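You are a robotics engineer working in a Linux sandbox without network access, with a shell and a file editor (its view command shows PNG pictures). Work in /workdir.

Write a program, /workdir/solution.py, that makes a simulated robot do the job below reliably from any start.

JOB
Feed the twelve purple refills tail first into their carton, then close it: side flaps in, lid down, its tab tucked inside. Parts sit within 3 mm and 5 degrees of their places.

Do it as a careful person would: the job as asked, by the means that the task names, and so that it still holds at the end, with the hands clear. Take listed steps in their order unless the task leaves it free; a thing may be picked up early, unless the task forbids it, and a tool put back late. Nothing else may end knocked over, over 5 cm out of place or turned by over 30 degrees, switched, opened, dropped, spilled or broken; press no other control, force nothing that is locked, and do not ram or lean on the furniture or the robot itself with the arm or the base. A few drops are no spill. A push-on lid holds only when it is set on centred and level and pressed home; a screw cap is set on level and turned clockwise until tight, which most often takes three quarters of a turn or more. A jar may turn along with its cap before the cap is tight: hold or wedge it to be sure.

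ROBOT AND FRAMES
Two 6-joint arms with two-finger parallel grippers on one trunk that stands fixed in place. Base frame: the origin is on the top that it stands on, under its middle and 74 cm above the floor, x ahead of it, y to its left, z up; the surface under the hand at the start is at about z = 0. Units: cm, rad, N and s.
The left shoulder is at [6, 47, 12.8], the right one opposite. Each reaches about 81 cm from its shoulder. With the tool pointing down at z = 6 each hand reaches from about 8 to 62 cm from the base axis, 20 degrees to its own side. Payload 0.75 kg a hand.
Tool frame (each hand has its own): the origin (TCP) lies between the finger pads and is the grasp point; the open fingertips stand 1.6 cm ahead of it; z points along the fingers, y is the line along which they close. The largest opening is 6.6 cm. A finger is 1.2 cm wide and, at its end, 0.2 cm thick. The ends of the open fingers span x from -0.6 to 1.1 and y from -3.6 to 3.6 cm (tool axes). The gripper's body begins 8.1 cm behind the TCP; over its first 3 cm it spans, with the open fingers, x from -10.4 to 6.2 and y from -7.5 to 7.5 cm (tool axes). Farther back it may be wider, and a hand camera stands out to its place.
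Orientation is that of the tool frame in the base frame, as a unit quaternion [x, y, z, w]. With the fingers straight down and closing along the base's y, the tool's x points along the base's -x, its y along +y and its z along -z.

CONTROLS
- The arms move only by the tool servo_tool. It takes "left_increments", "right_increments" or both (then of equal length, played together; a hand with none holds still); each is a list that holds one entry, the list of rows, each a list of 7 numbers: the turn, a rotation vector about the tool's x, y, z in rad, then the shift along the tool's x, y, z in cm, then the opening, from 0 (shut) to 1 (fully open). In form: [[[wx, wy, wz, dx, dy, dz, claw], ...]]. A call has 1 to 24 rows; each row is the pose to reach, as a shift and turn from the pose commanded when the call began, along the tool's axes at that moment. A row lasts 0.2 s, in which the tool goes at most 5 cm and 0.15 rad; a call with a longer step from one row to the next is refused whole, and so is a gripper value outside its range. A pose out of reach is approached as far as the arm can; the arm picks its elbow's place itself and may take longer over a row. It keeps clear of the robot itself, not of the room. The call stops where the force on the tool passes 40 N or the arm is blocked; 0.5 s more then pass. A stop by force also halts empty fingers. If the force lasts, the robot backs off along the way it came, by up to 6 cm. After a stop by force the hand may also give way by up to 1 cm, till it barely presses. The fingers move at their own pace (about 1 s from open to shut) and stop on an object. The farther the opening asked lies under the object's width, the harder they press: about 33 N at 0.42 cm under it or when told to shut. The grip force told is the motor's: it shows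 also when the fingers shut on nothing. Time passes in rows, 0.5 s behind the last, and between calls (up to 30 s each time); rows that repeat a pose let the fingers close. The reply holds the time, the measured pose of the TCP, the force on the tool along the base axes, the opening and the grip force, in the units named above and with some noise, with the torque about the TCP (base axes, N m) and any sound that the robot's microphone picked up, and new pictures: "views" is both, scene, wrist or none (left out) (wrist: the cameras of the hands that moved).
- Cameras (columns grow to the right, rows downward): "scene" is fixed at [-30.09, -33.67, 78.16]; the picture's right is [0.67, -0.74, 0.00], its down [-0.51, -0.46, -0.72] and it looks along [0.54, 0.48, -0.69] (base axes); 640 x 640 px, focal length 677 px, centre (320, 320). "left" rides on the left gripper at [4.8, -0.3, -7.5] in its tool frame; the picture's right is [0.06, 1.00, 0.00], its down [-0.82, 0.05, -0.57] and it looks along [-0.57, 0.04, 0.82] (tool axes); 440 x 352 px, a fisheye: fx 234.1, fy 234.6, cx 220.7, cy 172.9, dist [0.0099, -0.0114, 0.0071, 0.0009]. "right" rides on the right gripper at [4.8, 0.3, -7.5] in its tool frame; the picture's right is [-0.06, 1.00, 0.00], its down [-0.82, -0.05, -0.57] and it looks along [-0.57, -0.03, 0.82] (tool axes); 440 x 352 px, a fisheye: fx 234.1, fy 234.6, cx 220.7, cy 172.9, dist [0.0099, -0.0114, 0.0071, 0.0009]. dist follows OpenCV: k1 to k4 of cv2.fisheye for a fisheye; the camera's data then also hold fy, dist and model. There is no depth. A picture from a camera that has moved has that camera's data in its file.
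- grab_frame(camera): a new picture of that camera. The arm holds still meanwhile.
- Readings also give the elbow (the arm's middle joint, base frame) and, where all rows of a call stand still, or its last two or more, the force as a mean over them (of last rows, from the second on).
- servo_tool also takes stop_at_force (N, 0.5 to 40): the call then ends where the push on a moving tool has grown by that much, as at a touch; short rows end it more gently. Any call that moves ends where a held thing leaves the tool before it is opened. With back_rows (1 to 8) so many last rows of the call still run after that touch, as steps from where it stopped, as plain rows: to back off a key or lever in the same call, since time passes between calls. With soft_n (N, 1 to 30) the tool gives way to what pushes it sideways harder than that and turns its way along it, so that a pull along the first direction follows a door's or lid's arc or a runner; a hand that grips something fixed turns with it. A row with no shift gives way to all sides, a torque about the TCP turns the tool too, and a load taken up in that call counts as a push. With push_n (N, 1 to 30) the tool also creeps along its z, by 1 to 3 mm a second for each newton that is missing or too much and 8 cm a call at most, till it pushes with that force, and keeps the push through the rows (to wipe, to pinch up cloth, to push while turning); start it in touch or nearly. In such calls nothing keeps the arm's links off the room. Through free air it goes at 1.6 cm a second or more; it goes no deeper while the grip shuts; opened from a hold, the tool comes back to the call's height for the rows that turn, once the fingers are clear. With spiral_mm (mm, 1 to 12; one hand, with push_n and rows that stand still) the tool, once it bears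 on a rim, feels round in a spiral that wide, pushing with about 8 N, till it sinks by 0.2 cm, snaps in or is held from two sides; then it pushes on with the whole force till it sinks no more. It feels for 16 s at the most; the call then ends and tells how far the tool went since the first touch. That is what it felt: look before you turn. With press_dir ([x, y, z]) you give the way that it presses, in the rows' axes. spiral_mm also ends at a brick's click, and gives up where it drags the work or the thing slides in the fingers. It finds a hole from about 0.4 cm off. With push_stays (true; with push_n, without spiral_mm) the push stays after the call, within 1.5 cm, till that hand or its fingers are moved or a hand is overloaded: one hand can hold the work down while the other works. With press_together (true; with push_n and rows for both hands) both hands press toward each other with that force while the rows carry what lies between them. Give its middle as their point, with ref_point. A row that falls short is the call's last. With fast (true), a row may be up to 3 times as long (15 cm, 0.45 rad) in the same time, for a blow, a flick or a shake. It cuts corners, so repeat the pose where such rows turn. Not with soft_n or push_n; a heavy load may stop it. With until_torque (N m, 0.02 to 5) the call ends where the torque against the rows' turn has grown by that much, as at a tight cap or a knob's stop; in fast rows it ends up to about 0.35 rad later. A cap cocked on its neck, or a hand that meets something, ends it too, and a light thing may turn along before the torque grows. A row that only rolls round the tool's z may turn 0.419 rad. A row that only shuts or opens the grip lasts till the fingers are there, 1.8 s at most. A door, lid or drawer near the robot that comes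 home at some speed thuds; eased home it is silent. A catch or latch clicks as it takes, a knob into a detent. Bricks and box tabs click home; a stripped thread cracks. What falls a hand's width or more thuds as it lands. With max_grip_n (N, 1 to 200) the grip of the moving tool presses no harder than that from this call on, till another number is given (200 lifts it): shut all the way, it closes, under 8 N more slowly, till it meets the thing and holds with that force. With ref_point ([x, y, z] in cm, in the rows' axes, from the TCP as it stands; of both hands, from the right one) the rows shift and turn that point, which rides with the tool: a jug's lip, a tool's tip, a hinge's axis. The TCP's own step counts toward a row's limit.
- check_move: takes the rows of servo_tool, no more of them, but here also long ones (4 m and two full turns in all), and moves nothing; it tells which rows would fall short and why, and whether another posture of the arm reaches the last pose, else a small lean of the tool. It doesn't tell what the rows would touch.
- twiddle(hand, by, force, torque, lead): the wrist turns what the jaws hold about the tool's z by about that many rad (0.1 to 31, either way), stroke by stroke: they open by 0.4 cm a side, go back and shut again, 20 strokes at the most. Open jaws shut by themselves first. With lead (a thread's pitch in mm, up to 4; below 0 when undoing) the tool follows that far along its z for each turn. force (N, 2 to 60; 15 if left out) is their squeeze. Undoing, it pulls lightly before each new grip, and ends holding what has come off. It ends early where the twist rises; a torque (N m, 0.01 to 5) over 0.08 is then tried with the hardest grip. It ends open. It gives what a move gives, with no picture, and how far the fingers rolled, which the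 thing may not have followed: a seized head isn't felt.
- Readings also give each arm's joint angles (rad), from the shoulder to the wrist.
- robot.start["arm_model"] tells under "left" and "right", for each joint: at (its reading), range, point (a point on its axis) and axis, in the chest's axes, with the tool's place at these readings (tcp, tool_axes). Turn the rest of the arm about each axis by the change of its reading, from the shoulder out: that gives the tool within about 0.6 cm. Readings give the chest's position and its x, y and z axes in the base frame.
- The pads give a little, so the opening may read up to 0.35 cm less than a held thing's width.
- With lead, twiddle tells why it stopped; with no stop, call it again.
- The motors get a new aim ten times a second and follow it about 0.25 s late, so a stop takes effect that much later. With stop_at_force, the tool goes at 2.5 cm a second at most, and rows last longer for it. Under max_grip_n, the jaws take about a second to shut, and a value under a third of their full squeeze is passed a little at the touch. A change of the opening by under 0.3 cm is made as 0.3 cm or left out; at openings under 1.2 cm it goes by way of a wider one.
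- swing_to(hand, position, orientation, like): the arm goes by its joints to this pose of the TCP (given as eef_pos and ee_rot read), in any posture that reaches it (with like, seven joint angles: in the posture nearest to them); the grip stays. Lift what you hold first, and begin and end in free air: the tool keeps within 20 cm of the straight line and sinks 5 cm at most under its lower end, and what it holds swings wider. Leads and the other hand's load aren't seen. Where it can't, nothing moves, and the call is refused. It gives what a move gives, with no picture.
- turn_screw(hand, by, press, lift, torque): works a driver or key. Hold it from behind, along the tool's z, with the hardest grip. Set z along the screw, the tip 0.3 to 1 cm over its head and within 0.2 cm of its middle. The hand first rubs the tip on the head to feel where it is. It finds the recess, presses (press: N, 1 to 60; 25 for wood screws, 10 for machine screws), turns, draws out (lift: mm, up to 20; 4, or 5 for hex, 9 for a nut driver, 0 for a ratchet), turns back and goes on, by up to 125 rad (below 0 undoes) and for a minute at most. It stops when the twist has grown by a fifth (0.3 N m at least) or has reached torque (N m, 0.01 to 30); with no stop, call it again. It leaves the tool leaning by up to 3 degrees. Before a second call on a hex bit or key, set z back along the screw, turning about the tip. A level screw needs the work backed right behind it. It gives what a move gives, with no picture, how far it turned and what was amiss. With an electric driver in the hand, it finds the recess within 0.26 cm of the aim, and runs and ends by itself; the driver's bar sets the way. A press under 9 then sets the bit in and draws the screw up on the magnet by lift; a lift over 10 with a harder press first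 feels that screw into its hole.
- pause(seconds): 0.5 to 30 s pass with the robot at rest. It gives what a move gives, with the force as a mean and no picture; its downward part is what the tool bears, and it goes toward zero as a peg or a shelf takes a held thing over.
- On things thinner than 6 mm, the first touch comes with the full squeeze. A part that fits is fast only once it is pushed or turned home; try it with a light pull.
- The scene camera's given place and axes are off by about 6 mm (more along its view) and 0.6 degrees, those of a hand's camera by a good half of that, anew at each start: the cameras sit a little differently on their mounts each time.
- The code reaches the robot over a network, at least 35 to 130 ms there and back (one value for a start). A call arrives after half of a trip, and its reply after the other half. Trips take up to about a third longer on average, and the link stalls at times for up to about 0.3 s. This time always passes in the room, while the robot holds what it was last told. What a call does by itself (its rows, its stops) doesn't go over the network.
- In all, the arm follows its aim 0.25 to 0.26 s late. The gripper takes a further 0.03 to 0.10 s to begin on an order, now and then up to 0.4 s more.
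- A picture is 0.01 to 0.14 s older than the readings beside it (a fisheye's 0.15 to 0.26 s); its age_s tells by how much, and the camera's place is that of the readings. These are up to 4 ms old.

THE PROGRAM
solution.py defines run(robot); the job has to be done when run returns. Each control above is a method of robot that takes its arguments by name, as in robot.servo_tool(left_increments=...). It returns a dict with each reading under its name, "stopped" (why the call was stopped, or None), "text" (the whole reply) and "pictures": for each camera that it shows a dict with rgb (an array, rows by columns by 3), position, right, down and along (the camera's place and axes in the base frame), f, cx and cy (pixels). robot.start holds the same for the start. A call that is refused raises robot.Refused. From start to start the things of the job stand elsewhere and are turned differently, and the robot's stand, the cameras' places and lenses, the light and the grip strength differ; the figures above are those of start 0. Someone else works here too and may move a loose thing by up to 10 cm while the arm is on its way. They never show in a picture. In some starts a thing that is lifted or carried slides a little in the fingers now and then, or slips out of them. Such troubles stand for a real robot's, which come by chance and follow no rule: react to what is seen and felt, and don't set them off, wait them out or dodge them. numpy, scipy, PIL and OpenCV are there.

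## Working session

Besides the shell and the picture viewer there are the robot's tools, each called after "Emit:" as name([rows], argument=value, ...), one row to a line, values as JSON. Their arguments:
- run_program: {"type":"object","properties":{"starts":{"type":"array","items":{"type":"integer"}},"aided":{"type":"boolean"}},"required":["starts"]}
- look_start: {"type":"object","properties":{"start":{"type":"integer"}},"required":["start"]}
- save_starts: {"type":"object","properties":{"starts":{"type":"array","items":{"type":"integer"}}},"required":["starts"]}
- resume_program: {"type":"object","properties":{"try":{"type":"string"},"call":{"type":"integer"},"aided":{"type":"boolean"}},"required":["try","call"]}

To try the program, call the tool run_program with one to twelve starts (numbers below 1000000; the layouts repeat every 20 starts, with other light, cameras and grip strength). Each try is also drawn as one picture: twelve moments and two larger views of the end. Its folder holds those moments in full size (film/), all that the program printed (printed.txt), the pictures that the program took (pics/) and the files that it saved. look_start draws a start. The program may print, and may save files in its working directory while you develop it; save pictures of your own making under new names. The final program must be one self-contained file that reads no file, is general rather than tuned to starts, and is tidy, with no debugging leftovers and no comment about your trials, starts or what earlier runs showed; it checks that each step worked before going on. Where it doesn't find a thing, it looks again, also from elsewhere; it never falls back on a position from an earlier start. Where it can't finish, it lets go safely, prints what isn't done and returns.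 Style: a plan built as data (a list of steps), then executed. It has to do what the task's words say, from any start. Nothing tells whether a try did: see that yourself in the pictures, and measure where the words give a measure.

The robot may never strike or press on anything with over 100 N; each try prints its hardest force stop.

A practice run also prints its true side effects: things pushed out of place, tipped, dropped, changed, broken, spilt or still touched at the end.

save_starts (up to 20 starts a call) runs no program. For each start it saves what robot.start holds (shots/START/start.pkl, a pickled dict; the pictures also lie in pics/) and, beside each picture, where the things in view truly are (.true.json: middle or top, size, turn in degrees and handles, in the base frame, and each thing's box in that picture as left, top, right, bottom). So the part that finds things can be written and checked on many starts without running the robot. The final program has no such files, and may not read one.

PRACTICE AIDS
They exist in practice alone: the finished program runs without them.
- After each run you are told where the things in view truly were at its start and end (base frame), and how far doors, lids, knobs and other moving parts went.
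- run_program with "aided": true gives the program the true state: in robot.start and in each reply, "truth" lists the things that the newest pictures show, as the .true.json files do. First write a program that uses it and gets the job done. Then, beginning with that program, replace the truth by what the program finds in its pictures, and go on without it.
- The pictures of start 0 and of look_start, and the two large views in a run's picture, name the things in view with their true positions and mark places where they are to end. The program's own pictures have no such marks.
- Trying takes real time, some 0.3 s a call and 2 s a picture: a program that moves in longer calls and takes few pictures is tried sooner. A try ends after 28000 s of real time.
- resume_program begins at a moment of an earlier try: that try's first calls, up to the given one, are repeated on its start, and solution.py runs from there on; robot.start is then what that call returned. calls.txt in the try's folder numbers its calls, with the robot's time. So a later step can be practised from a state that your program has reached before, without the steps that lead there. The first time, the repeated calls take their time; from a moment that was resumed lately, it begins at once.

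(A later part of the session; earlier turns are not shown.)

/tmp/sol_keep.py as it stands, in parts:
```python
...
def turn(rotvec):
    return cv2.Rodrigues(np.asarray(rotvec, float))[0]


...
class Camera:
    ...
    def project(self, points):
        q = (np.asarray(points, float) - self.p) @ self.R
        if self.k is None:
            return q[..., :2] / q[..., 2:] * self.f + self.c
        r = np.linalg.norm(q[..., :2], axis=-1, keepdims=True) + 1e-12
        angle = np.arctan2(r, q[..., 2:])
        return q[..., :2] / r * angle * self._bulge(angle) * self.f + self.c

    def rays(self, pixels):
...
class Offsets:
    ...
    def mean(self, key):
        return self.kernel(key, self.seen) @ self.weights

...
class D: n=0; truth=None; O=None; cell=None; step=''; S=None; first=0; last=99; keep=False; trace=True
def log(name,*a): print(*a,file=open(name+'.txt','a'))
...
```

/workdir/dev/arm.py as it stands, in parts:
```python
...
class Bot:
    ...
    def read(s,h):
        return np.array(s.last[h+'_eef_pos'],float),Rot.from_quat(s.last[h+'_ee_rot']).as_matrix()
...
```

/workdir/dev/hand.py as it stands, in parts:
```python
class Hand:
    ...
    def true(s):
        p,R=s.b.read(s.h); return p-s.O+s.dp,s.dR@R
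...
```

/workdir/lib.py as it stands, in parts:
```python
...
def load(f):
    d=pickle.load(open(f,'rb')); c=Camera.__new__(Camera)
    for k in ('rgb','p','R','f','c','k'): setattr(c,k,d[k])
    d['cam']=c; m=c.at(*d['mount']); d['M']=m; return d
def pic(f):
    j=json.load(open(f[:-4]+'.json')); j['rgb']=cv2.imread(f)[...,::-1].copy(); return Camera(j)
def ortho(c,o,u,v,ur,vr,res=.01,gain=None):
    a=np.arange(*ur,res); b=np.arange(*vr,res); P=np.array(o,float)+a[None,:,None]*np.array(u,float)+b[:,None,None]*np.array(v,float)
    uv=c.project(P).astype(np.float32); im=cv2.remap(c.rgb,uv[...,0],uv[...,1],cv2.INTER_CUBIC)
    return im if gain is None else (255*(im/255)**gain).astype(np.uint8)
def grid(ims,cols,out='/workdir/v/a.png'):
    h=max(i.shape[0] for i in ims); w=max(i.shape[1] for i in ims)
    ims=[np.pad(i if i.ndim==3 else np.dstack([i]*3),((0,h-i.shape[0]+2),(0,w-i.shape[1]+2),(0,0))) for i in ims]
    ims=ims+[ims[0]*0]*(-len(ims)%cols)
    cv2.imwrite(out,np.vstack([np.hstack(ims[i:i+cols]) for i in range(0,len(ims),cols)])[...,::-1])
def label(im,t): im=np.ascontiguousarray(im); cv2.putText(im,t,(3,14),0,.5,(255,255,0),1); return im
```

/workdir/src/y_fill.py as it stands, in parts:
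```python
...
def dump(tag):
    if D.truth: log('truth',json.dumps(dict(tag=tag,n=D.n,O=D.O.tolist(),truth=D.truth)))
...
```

View /workdir/v/b.png

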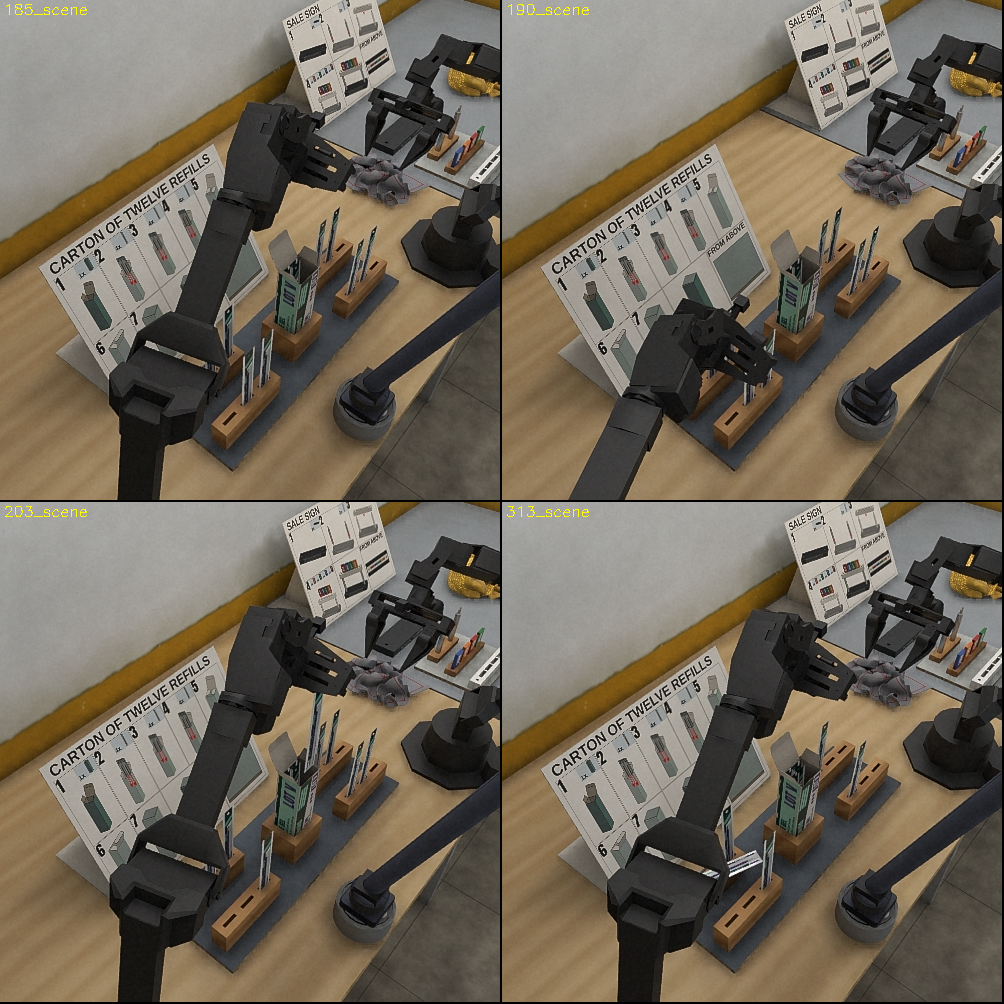

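```bash
cd /workdir; cat t14.py; echo ======; cat t15.py; python3 -c "
import pickle
d=pickle.load(open('v/sheet.pkl','rb')); print(type(d), getattr(d,'shape',None) if not isinstance(d,(list,tuple,dict)) else [getattr(x,'shape',type(x)) for x in d][:20])"
```

```text
exec(open('lib.py').read())
from scipy.optimize import least_squares
fs=sorted(glob.glob('runs/010_start1/pics/*_right.png'))[1:]
def flat(f,res=.001):
    c=pic(f); c=c.at(np.zeros(3),np.eye(3))
    return ortho(c,[0,0,1],[-1,0,0],[0,-1,0],(-.35,.5),(-.35,1.2),res)
ims=[flat(f) for f in fs]
# register each to the panel-4 picture on the carton body and frame
ref=ims[4]; g=lambda i: cv2.GaussianBlur(cv2.cvtColor(i,cv2.COLOR_RGB2GRAY).astype(np.float32),(0,0),2)
cv2.imwrite('v/b.png',np.hstack([ims[i] for i in (2,4,7)])[...,::-1])
pickle.dump(ims,open('v/sheet.pkl','wb'))
======
exec(open('lib.py').read())
ims=pickle.load(open('v/sheet.pkl','rb'))
def dlt(P,uv):
    A=[]
    for X,(u,v) in zip(P,uv):
        X=np.r_[X,1]; A+=[np.r_[X,0*X,-u*X],np.r_[0*X,X,-v*X]]
    return np.linalg.svd(np.array(A))[2][-1].reshape(3,4)
def pr(M,P):
    q=np.concatenate([P,np.ones_like(P[...,:1])],-1)@M.T; return q[...,:2]/q[...,2:]
a,b=2.35,2.7
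P=np.array([(-a,b,0),(-a,-b,0),(a,-b,0),(a,b,0),(-a,b,-18.7),(-a,-b,-18.7),(a,-b,-18.7)])
uv=(np.array([(1309,277),(1421,308),(1476,254),(1370,225),(1339,698),(1456,721),(1516,654)])-[1122,0])/.66
M=dlt(P,uv/500); M[:2]*=500; print(pr(M,P)-uv)
xs=np.arange(3,-3,-.008); ys=np.arange(3.4,-3.4,-.008)
out=[]
for z in (0,-.6):
    G=np.stack(np.broadcast_arrays(xs[:,None],ys[None,:],z),-1); q=pr(M,G).astype(np.float32)
    im=cv2.remap(ims[7],q[...,0],q[...,1],cv2.INTER_CUBIC); im=np.clip((im.astype(float)-40)*2.2,0,255).astype(np.uint8)
    for x in np.arange(-2.5,2.6,.5):
        r=int((3-x)/.008); cv2.line(im,(0,r),(25,r),(255,255,0),1); cv2.putText(im,'%g'%x,(28,r+4),0,.45,(255,255,0),1)
    out.append(im)
grid(out,2)
<class 'list'> [(1550, 850, 3), (1550, 850, 3), (1550, 850, 3), (1550, 850, 3), (1550, 850, 3), (1550, 850, 3), (1550, 850, 3), (1550, 850, 3), (1550, 850, 3)]
```

```bash
cd /workdir; python3 - <<'E'
exec(open('lib.py').read())
ims=pickle.load(open('v/sheet.pkl','rb'))
grid([label(cv2.resize(i[:1100],None,fx=.45,fy=.45,interpolation=cv2.INTER_AREA),str(k)) for k,i in enumerate(ims)],5)
E
```

```text
(no output)
```

View /workdir/v/a.png

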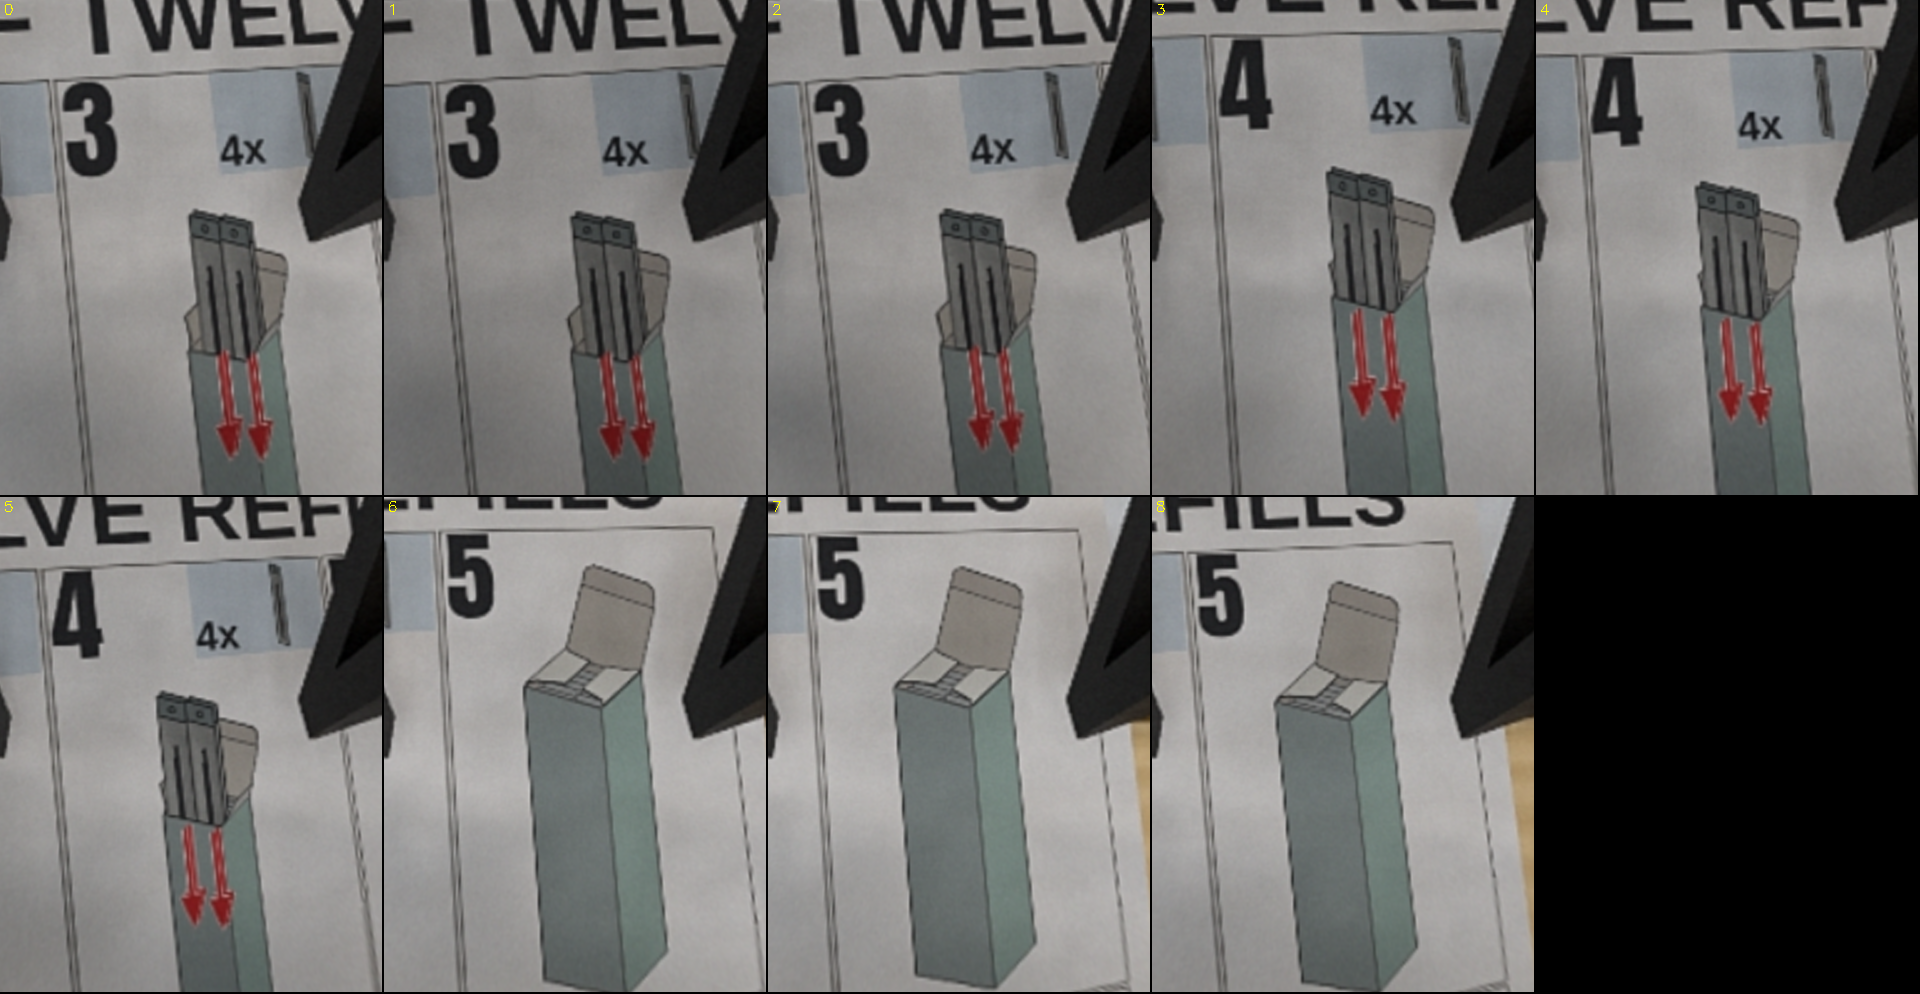

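```bash
cd /workdir; python3 - <<'E'
exec(open('lib.py').read())
ims=pickle.load(open('v/sheet.pkl','rb'))
def crop(i,x0,y0,w,h,z):
    im=cv2.resize(ims[i][y0:y0+h,x0:x0+w],None,fx=z,fy=z,interpolation=cv2.INTER_CUBIC); im=np.clip((im.astype(float)-20)*1.7,0,255).astype(np.uint8)
    for x in range((x0//50+1)*50,x0+w,50): cv2.line(im,(int((x-x0)*z),0),(int((x-x0)*z),8),(255,255,0),1); cv2.putText(im,str(x),(int((x-x0)*z)-12,22),0,.4,(255,255,0),1)
    for y in range((y0//50+1)*50,y0+h,50): cv2.line(im,(0,int((y-y0)*z)),(8,int((y-y0)*z)),(255,255,0),1); cv2.putText(im,str(y),(10,int((y-y0)*z)+4),0,.4,(255,255,0),1)
    return im
grid([crop(3,340,340,340,500,2.2),crop(1,360,440,340,500,2.2)],2)
E
```

```text
(no output)
```

View /workdir/v/a.png

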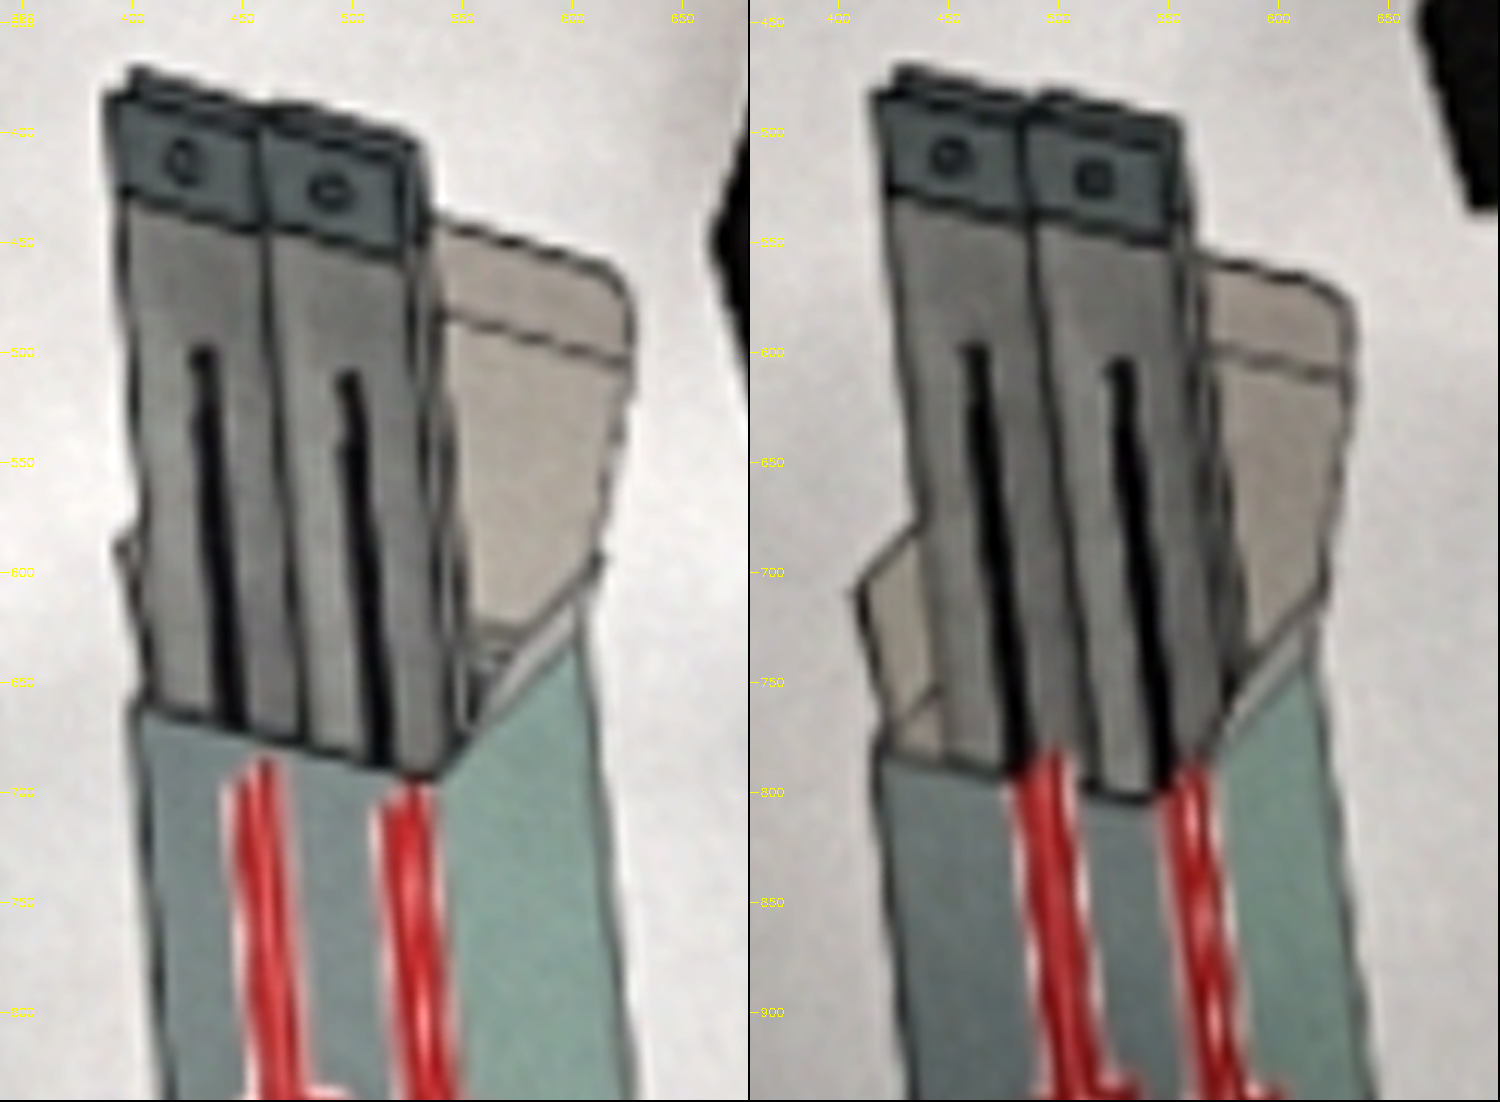

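```bash
cd /workdir; cat > t41.py <<'E'
exec(open('lib.py').read())
from scipy.optimize import least_squares
from scipy.special import erf
ims=pickle.load(open('v/sheet.pkl','rb'))
def gray(i): return cv2.cvtColor(ims[i],cv2.COLOR_RGB2GRAY).astype(float)
def fit(g,p0,p1,half=11):
    ys=np.arange(p0[1],p1[1],1.); d=np.arange(-half,half+.1,1.); ym=ys.mean()
    k=(p1[0]-p0[0])/(p1[1]-p0[1]); u0=p0[0]+k*(ym-p0[1])
    for _ in range(3):
        X=np.round(u0+k*(ys-ym))[:,None]+d; Y=np.broadcast_to(ys[:,None],X.shape); V=g[Y.astype(int),X.astype(int)]
        def res(q):
            s=(X-q[0]-q[1]*(Y-ym))/q[2]; A=np.stack([1+0*s,erf(s/1.414),np.exp(-s*s/2/q[3]**2)],-1).reshape(-1,3)
            return A@np.linalg.lstsq(A,V.ravel(),rcond=None)[0]-V.ravel()
        q=least_squares(res,[u0,k,2.6,1.1],bounds=([0,-1,2.2,1],[2e3,1,3.2,2.5])).x; u0,k=q[:2]
    return u0,k,ym
def shift(i,j,box):
    a,b=gray(i).astype(np.float32),gray(j).astype(np.float32); x0,y0,x1,y1=box
    r=cv2.matchTemplate(b,a[y0:y1,x0:x1],cv2.TM_CCOEFF_NORMED); y,x=np.unravel_index(r.argmax(),r.shape); return np.array([x-x0,y-y0])
P4=dict(left=((403,680),(435,1080)),fr=((540,710),(575,1100)),br=((605,650),(650,1050)),s1=((433,510),(444,655)),s2=((500,520),(511,670)),div=((461,450),(477,665)),ol=((396,440),(403,560)))
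P3=dict(left=((423,800),(460,1150)),fr=((583,1040),(600,1200)),br=((619,760),(665,1150)),s1=((463,610),(479,770)),s2=((529,615),(546,780)),div=((490,545),(513,785)),ol=((423,540),(437,670)))
out=[]
for ref,others,P,box,yr in((3,(3,4,5),P4,(380,360,640,900),680),(1,(0,1,2),P3,(400,460,660,1000),790)):
    for j in others:
        s=shift(ref,j,box); g=gray(j); im=ims[j].copy(); U={}
        for n,(a,b) in P.items():
            u,k,ym=fit(g,np.array(a)+s,np.array(b)+s); U[n]=(u,k,ym)
            cv2.line(im,(int(u+k*(a[1]+s[1]-ym)),int(a[1]+s[1])),(int(u+k*(b[1]+s[1]-ym)),int(b[1]+s[1])),(255,255,0),1)
        # common vanishing point from the carton's edges
        y=yr+s[1]; uu={n:u+k*(y-ym) for n,(u,k,ym) in U.items()}
        kk=np.polyfit([uu[n] for n in U],[U[n][1] for n in U],1,w=[abs(P[n][1][1]-P[n][0][1])**1.5 for n in U])
        uu={n:u+np.polyval(kk,uu[n])*(y-ym) for n,(u,k,ym) in U.items()}
        sx=(uu['br']-uu['fr'])/4.6; sy=(uu['fr']-uu['left'])/5.32; mid=(uu['fr']+uu['left'])/2
        print(j,{n:round(v[1],3) for n,v in U.items()},'sx %.1f sy %.1f'%(sx,sy),'x stripes %.2f div %.2f'%(((uu['s1']+uu['s2'])/2-mid)/sx-2.3,(uu['div']-mid)/sx-2.3),'y %.2f'%((uu['s2']-uu['s1'])/2/sy),'outer %.2f'%((uu['div']-uu['ol'])/sy))
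        out.append(im[300:1300,340:720])
grid(out,6)
E
python3 t41.py
```

```text
3 {'left': np.float64(0.08), 'fr': np.float64(0.128), 'br': np.float64(0.105), 's1': np.float64(0.079), 's2': np.float64(0.084), 'div': np.float64(0.087), 'ol': np.float64(0.088)} sx 17.0 sy 24.4 x stripes -1.40 div -1.36 y 1.38 outer 2.77
4 {'left': np.float64(0.082), 'fr': np.float64(0.127), 'br': np.float64(0.105), 's1': np.float64(0.08), 's2': np.float64(0.087), 'div': np.float64(0.09), 'ol': np.float64(0.093)} sx 16.2 sy 23.5 x stripes -1.41 div -1.37 y 1.37 outer 2.75
5 {'left': np.float64(0.096), 'fr': np.float64(0.149), 'br': np.float64(0.121), 's1': np.float64(0.101), 's2': np.float64(0.102), 'div': np.float64(0.106), 'ol': np.float64(0.098)} sx 15.5 sy 24.1 x stripes -1.26 div -1.21 y 1.31 outer 2.64
0 {'left': np.float64(0.104), 'fr': np.float64(0.121), 'br': np.float64(0.132), 's1': np.float64(0.107), 's2': np.float64(0.112), 'div': np.float64(0.117), 'ol': np.float64(0.105)} sx 16.2 sy 24.5 x stripes -0.23 div -0.19 y 1.34 outer 2.74
1 {'left': np.float64(0.108), 'fr': np.float64(0.122), 'br': np.float64(0.133), 's1': np.float64(0.114), 's2': np.float64(0.113), 'div': np.float64(0.12), 'ol': np.float64(0.108)} sx 16.3 sy 24.5 x stripes -0.24 div -0.20 y 1.33 outer 2.73
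2 {'left': np.float64(0.113), 'fr': np.float64(0.122), 'br': np.float64(0.138), 's1': np.float64(0.114), 's2': np.float64(0.119), 'div': np.float64(0.124), 'ol': np.float64(0.113)} sx 16.1 sy 24.1 x stripes -0.23 div -0.18 y 1.36 outer 2.74
```

View /workdir/v/a.png

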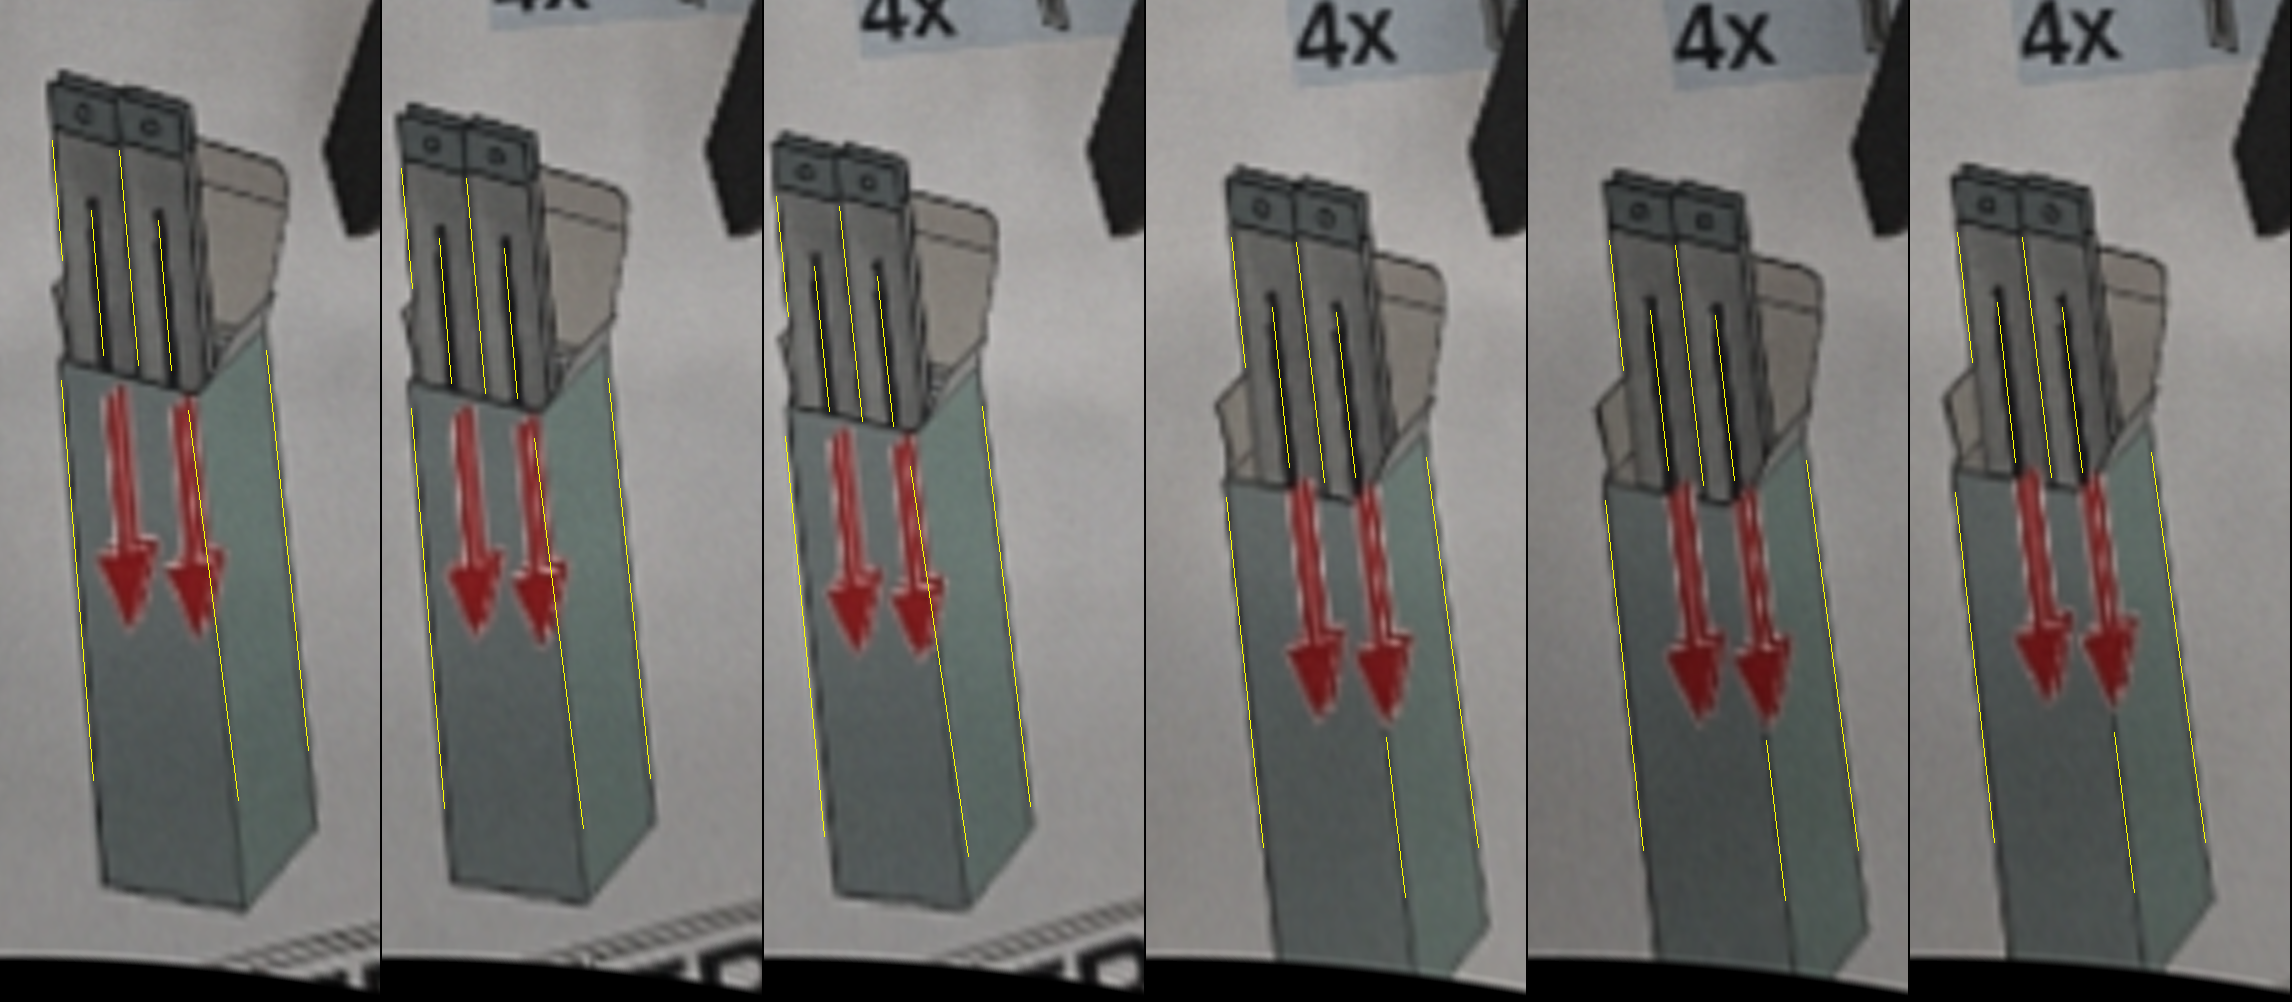

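```bash
cd /workdir; sed -i 's/fr=((540,710),(575,1100))/fr=((563,960),(583,1190))/; s/left=((403,680),(435,1080))/left=((403,680),(441,1160))/; s/br=((605,650),(650,1050))/br=((605,650),(656,1110))/; s/{n:round(v\[1\],3) for/{n:float(round(v[1],3)) for/' t41.py
cat >> t41.py <<'E'
for ref,j,rows,x0,x1 in ((3,3,(730,820),425,570),(1,1,(810,900),465,600)):
    im=ims[j].astype(float); red=im[...,0]-im[...,1]; k=.087 if j==3 else .118
    xs=np.arange(x0,x1,1.); pr=np.mean([map_coordinates(red,[0*xs+y,xs+k*(y-(680 if j==3 else 790))],order=1) for y in range(*rows)],0)
    print(j,' '.join('%d:%d'%(x,v) for x,v in zip(xs[::2],pr[::2]) if v>10))
E
python3 t41.py
```

```text
3 {'left': 0.08, 'fr': 0.097, 'br': 0.105, 's1': 0.079, 's2': 0.084, 'div': 0.087, 'ol': 0.088} sx 16.7 sy 24.7 x stripes -1.58 div -1.55 y 1.36 outer 2.74
4 {'left': 0.082, 'fr': 0.084, 'br': 0.105, 's1': 0.08, 's2': 0.087, 'div': 0.09, 'ol': 0.093} sx 16.0 sy 23.8 x stripes -1.59 div -1.56 y 1.36 outer 2.73
5 {'left': 0.099, 'fr': 0.037, 'br': 0.12, 's1': 0.101, 's2': 0.102, 'div': 0.106, 'ol': 0.098} sx 0.3 sy 37.9 x stripes -83.87 div -82.83 y 0.83 outer 1.66
0 {'left': 0.104, 'fr': 0.121, 'br': 0.132, 's1': 0.107, 's2': 0.112, 'div': 0.117, 'ol': 0.105} sx 16.2 sy 24.5 x stripes -0.23 div -0.19 y 1.34 outer 2.74
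1 {'left': 0.108, 'fr': 0.122, 'br': 0.133, 's1': 0.114, 's2': 0.113, 'div': 0.12, 'ol': 0.108} sx 16.3 sy 24.5 x stripes -0.24 div -0.20 y 1.33 outer 2.73
2 {'left': 0.113, 'fr': 0.122, 'br': 0.138, 's1': 0.114, 's2': 0.119, 'div': 0.124, 'ol': 0.113} sx 16.1 sy 24.1 x stripes -0.23 div -0.18 y 1.36 outer 2.74
3 439:16 441:27 443:41 445:53 447:64 449:72 451:77 453:79 455:79 457:76 459:71 461:63 463:53 465:41 467:28 469:17 505:16 507:28 509:42 511:55 513:65 515:73 517:77 519:79 521:79 523:77 525:74 527:67 529:59 531:47 533:34 535:21
1 475:12 477:22 479:33 481:44 483:55 485:62 487:67 489:70 491:70 493:69 495:66 497:60 499:53 501:43 503:32 505:21 507:11 541:11 543:21 545:31 547:42 549:51 551:58 553:62 555:64 557:64 559:61 561:57 563:50 565:41 567:31 569:20 571:10
```

```bash
cd /workdir; ls runs/010_start1; cat runs/010_start1/calls.txt | cut -c1-150 | head -40; grep -l -i -E "sheet|panel" src/* src_old1/* dev/* 2>/dev/null; cat runs/010_start1/printed.txt | head -20; python3 - <<'E'
import json,glob
for f in sorted(glob.glob('/workdir/runs/010_start1/pics/*_right.json')):
    j=json.load(open(f)); print(f[-15:],j['position'],j['along'],j['right'])
for f in glob.glob('/workdir/shots/1/pics/*scene*.true.json')+glob.glob('/workdir/shots/1/*scene*.true.json'):
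    j=json.load(open(f)); print(f,{t['name'] for t in (j if isinstance(j,list) else j['things'])})
E
```

```text
calls.txt
film
film.png
pics
printed.txt
solution.py
1 2.2 s servo_tool
2 4.8 s servo_tool
3 4.8 s grab_frame
4 6.0 s servo_tool
5 6.1 s grab_frame
6 7.5 s servo_tool
7 7.6 s grab_frame
8 9.6 s servo_tool
9 9.7 s grab_frame
10 11.1 s servo_tool
11 11.1 s grab_frame
12 12.5 s servo_tool
13 12.6 s grab_frame
14 14.6 s servo_tool
15 14.7 s grab_frame
16 16.1 s servo_tool
17 16.1 s grab_frame
18 17.5 s servo_tool
19 17.6 s grab_frame
20 20.4 s servo_tool
dev/e1.py
/000_right.json [21.04, -12.59, 37.3] [0.565, -0.042, -0.824] [0.0519, 0.9985, -0.0154]
/003_right.json [35.44, -0.59, 26.63] [0.8942, -0.0046, -0.4476] [0.0059, 1.0, 0.0015]
/006_right.json [35.44, -0.63, 26.65] [0.8942, -0.0077, -0.4476] [0.009, 1.0, 0.0007]
/008_right.json [35.41, -0.77, 26.76] [0.8911, -0.0274, -0.453] [0.0312, 0.9995, 0.0009]
/010_right.json [35.61, -9.02, 25.5] [0.8965, 0.0047, -0.443] [-0.0057, 1.0, -0.0009]
/013_right.json [35.47, -9.15, 26.1] [0.8916, -0.0138, -0.4526] [0.0125, 0.9999, -0.0058]
/015_right.json [35.46, -8.99, 26.59] [0.8884, -0.0338, -0.4579] [0.0376, 0.9993, -0.001]
/017_right.json [35.77, -17.32, 25.64] [0.8967, 0.0092, -0.4425] [-0.0087, 1.0, 0.0033]
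/019_right.json [35.64, -17.41, 25.86] [0.8922, -0.0136, -0.4515] [0.0146, 0.9999, -0.0014]
/022_right.json [35.65, -17.25, 26.42] [0.8876, -0.035, -0.4593] [0.0415, 0.9992, 0.0041]
/workdir/shots/1/pics/000_scene.true.json {'purple ink carton lid', 'purple ink carton tuck tab', 'purple ink refill', 'purple ink carton left flap', 'purple ink carton right flap'}
```

```bash
cd /workdir; tail -32 runs/010_start1/solution.py; python3 - <<'E'
exec(open('lib.py').read())
grid([cv2.imread(f'runs/010_start1/pics/{n}_right.png')[...,::-1] for n in ('003','010','017')],3)
E
```

```text
            if r['stopped']:
                print('STOP',h,r['stopped']); s.cmd[h]=s.read(h); break
        return r
    def go(s,h,p,R=None,**kw):
        return s.path(h,[(p,s.cmd[h][1] if R is None else R)],**kw)
    def swing(s,h,p,R,like=None):
        kw={} if like is None else {'like':[float(x) for x in like]}
        r=s.took(s.r.swing_to(hand=h,position=[float(x) for x in p],orientation=[float(x) for x in Rot.from_matrix(R).as_quat()],**kw))
        s.cmd[h]=(np.array(p,float),R); return r
    def shot(s,cam,name=None):
        r=s.took(s.r.grab_frame(camera=cam)); pic=r['pictures'][cam]
        if name: pickle.dump({'pic':pic,'last':{k:v for k,v in s.last.items() if k not in('pictures',)},'cmd':dict(s.cmd),'truth':s.truth},open(f'{name}.pkl','wb'))
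        return pic
    def say(s,h,tag=''):
        p,R=s.read(h); pc,Rc=s.cmd[h]
        print(f'[{s.n}] t={s.last["clock"]} {tag} {h} p',p,'off',p-pc,'roff',np.degrees(logR(R@Rc.T)),'F',s.last[h+'_wrist_force'],'w',s.last[h+'_grip_width'],s.last[h+'_gripper_force'],'q',s.last[h+'_joint angles'])
def tilted(h,deg):
    sg=1 if h=='left' else -1; t=np.radians(deg)
    return frame([0,-sg*np.sin(t),-np.cos(t)],[0,-sg*np.cos(t),np.sin(t)])
def cam_pose(h,at,look,down):
    """tool pose that puts the hand camera at `at` looking at `look` with picture-down near `down`"""
    sg=1 if h=='left' else -1
    Rc=Rot.from_matrix(np.array([[.06*sg,1,0],[-.82,.05*sg,-.57],[-.57,.035*sg,.82]]).T).as_matrix()
    z=unit(np.subtract(look,at)); x=unit(np.cross(down,z)); C=np.stack([x,np.cross(z,x),z],1)
    R=C@Rc.T; return np.array(at,float)-R@np.array([4.8,-.3*sg,-7.5]),R
def run(robot):
    b=Bot(robot)
    r=b.go('left',[27,26,33])
    for y in (1.5,-6.5,-14.5):
        for d in (0,.3,.6):
            p,R=cam_pose('right',[39.2,y+d,24.5+d/2],[50,y,20.5],[0,0,1]); b.go('right',p,R,hold=3); b.shot('right')
    b.go('right',[28,-22,34],frame([0,0,-1],[-1,0,0]))
```

View /workdir/v/a.png

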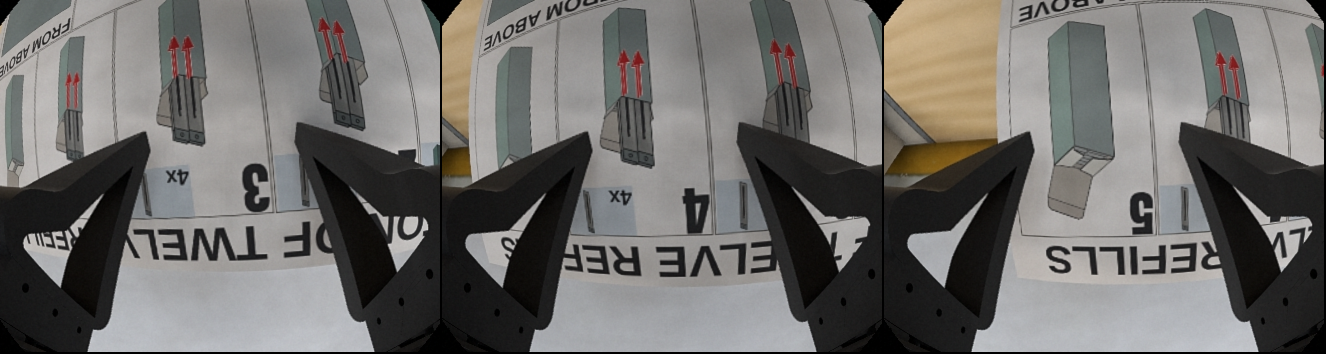

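```bash
cd /workdir; cat > t42.py <<'E'
exec(open('lib.py').read())
fs=sorted(glob.glob('runs/010_start1/pics/*_right.png'))[1:]
C=[pic(f) for f in fs]
# the sheet: a plane leaning back; frames are rectified onto it and registered by homographies
def rect(c,tilt=23.):
    t=np.radians(tilt); v=np.array([-np.sin(t),0,-np.cos(t)]); n=np.array([np.cos(t),0,-np.sin(t)]); o=c.p+11.3*n; o[1]=0
    a=np.arange(-14,24,.0125); b=np.arange(-4,13,.0125)
    P=o+a[None,:,None]*np.array([0,-1.,0])+b[:,None,None]*v
    uv=c.project(P).astype(np.float32); return cv2.remap(c.rgb,uv[...,0],uv[...,1],cv2.INTER_LANCZOS4)
R=[rect(c) for c in C]; pickle.dump(R,open('v/rect.pkl','wb'))
grid([cv2.resize(R[i],None,fx=.5,fy=.5,interpolation=cv2.INTER_AREA) for i in (0,3)],1)
E
python3 t42.py
```

```text
(no output)
```

View /workdir/v/a.png

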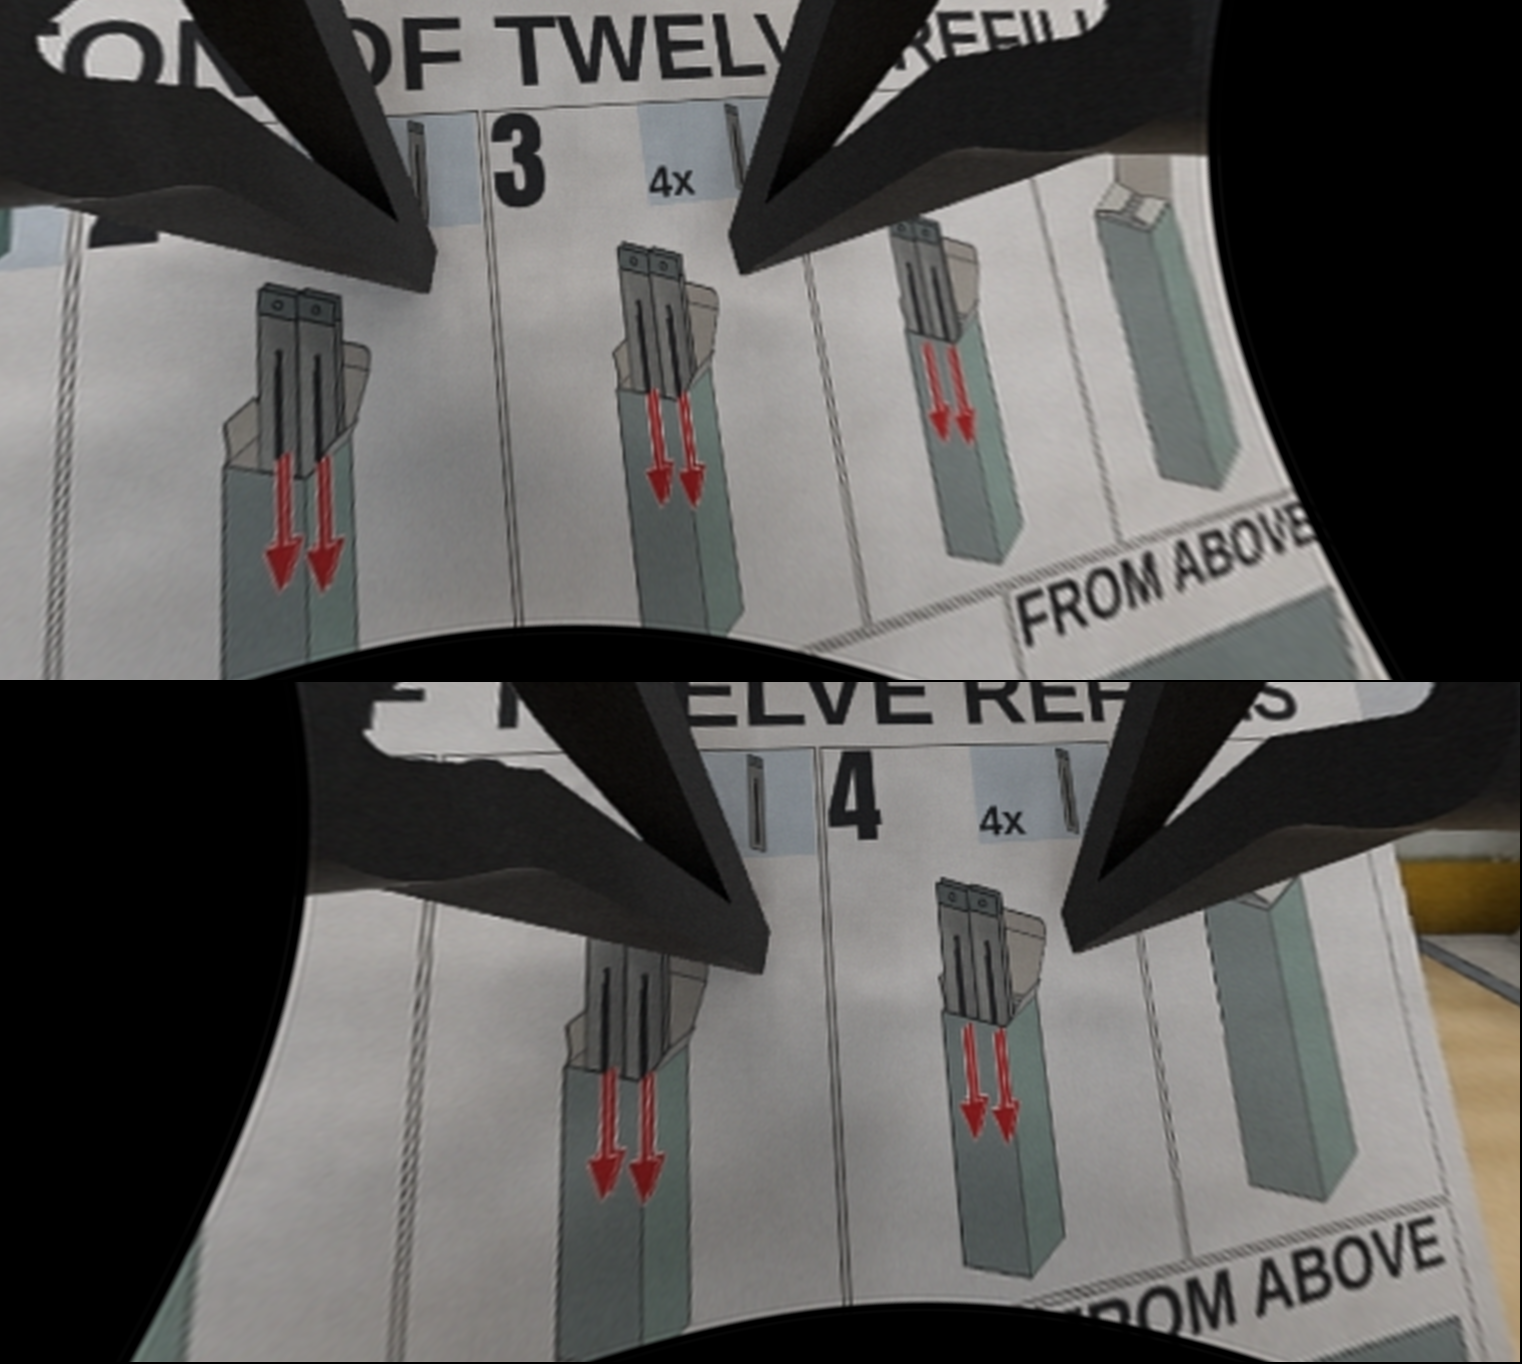

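```bash
cd /workdir; cat > t42.py <<'E'
exec(open('lib.py').read())
from scipy.optimize import minimize
from scipy.ndimage import gaussian_filter1d
fs=sorted(glob.glob('runs/010_start1/pics/*_right.png'))[1:]
C=[pic(f) for f in fs]; OUT=[]
for c in C:
    g=cv2.cvtColor(c.rgb,cv2.COLOR_RGB2GRAY).astype(np.float32); bg=cv2.medianBlur(g.astype(np.uint8),9).astype(np.float32)
    w=np.clip(bg-g,0,None)*(bg>95)*(cv2.erode(bg,np.ones((7,7)))>85); v,u=np.nonzero(w>12); W=w[v,u]; D=c.rays(np.c_[u,v].astype(float))
    def frame(q): return turn([0,0,q[1]])@turn([0,q[0],0])@turn([q[2],0,0])
    def uv(q,D): d=D@frame(q); return -d[:,1]/d[:,0]*11,-d[:,2]/d[:,0]*11
    def cost(q,s):
        e=0
        for a in uv(q,D):
            a=np.clip(a,-29,29)/.01+3000; i=a.astype(int); f=a-i; h=np.bincount(i,W*(1-f),6001)+np.bincount(i+1,W*f,6001)
            h[:110]=0; h[-120:]=0; e+=np.log((gaussian_filter1d(h,s/.01)**2).sum())
        return -e
    q=min(([np.radians(t),np.radians(y),np.radians(r)] for t in range(14,30,3) for y in range(-30,31,3) for r in range(-9,10,3)),key=lambda q:cost(q,.3)) if not OUT else q
    for s in (.2,.08,.04): q=minimize(cost,q,args=(s,),method='Nelder-Mead',options=dict(initial_simplex=q+np.r_[np.zeros((1,3)),np.eye(3)*.02],xatol=1e-5)).x
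    print(np.degrees(q)); OUT.append(frame(q))
pickle.dump(OUT,open('v/frames.pkl','wb'))
R=[ortho(c,c.p+11*F[:,0],-F[:,1],-F[:,2],(-16,20),(-5,12),.025) for c,F in zip(C,OUT)]
grid([R[0],R[3]],1)
E
python3 t42.py
```

```text
[ 29.59 -11.96 -12.3 ]
[31.62 12.45  0.4 ]
[ 29.   -15.46 -13.96]
[37.38 -1.32 -6.96]
[37.78 -1.88 -7.49]
[31.89 11.28  1.05]
[31.38 11.2   1.44]
[31.48 11.26  1.48]
[31.42 11.3   1.48]
```

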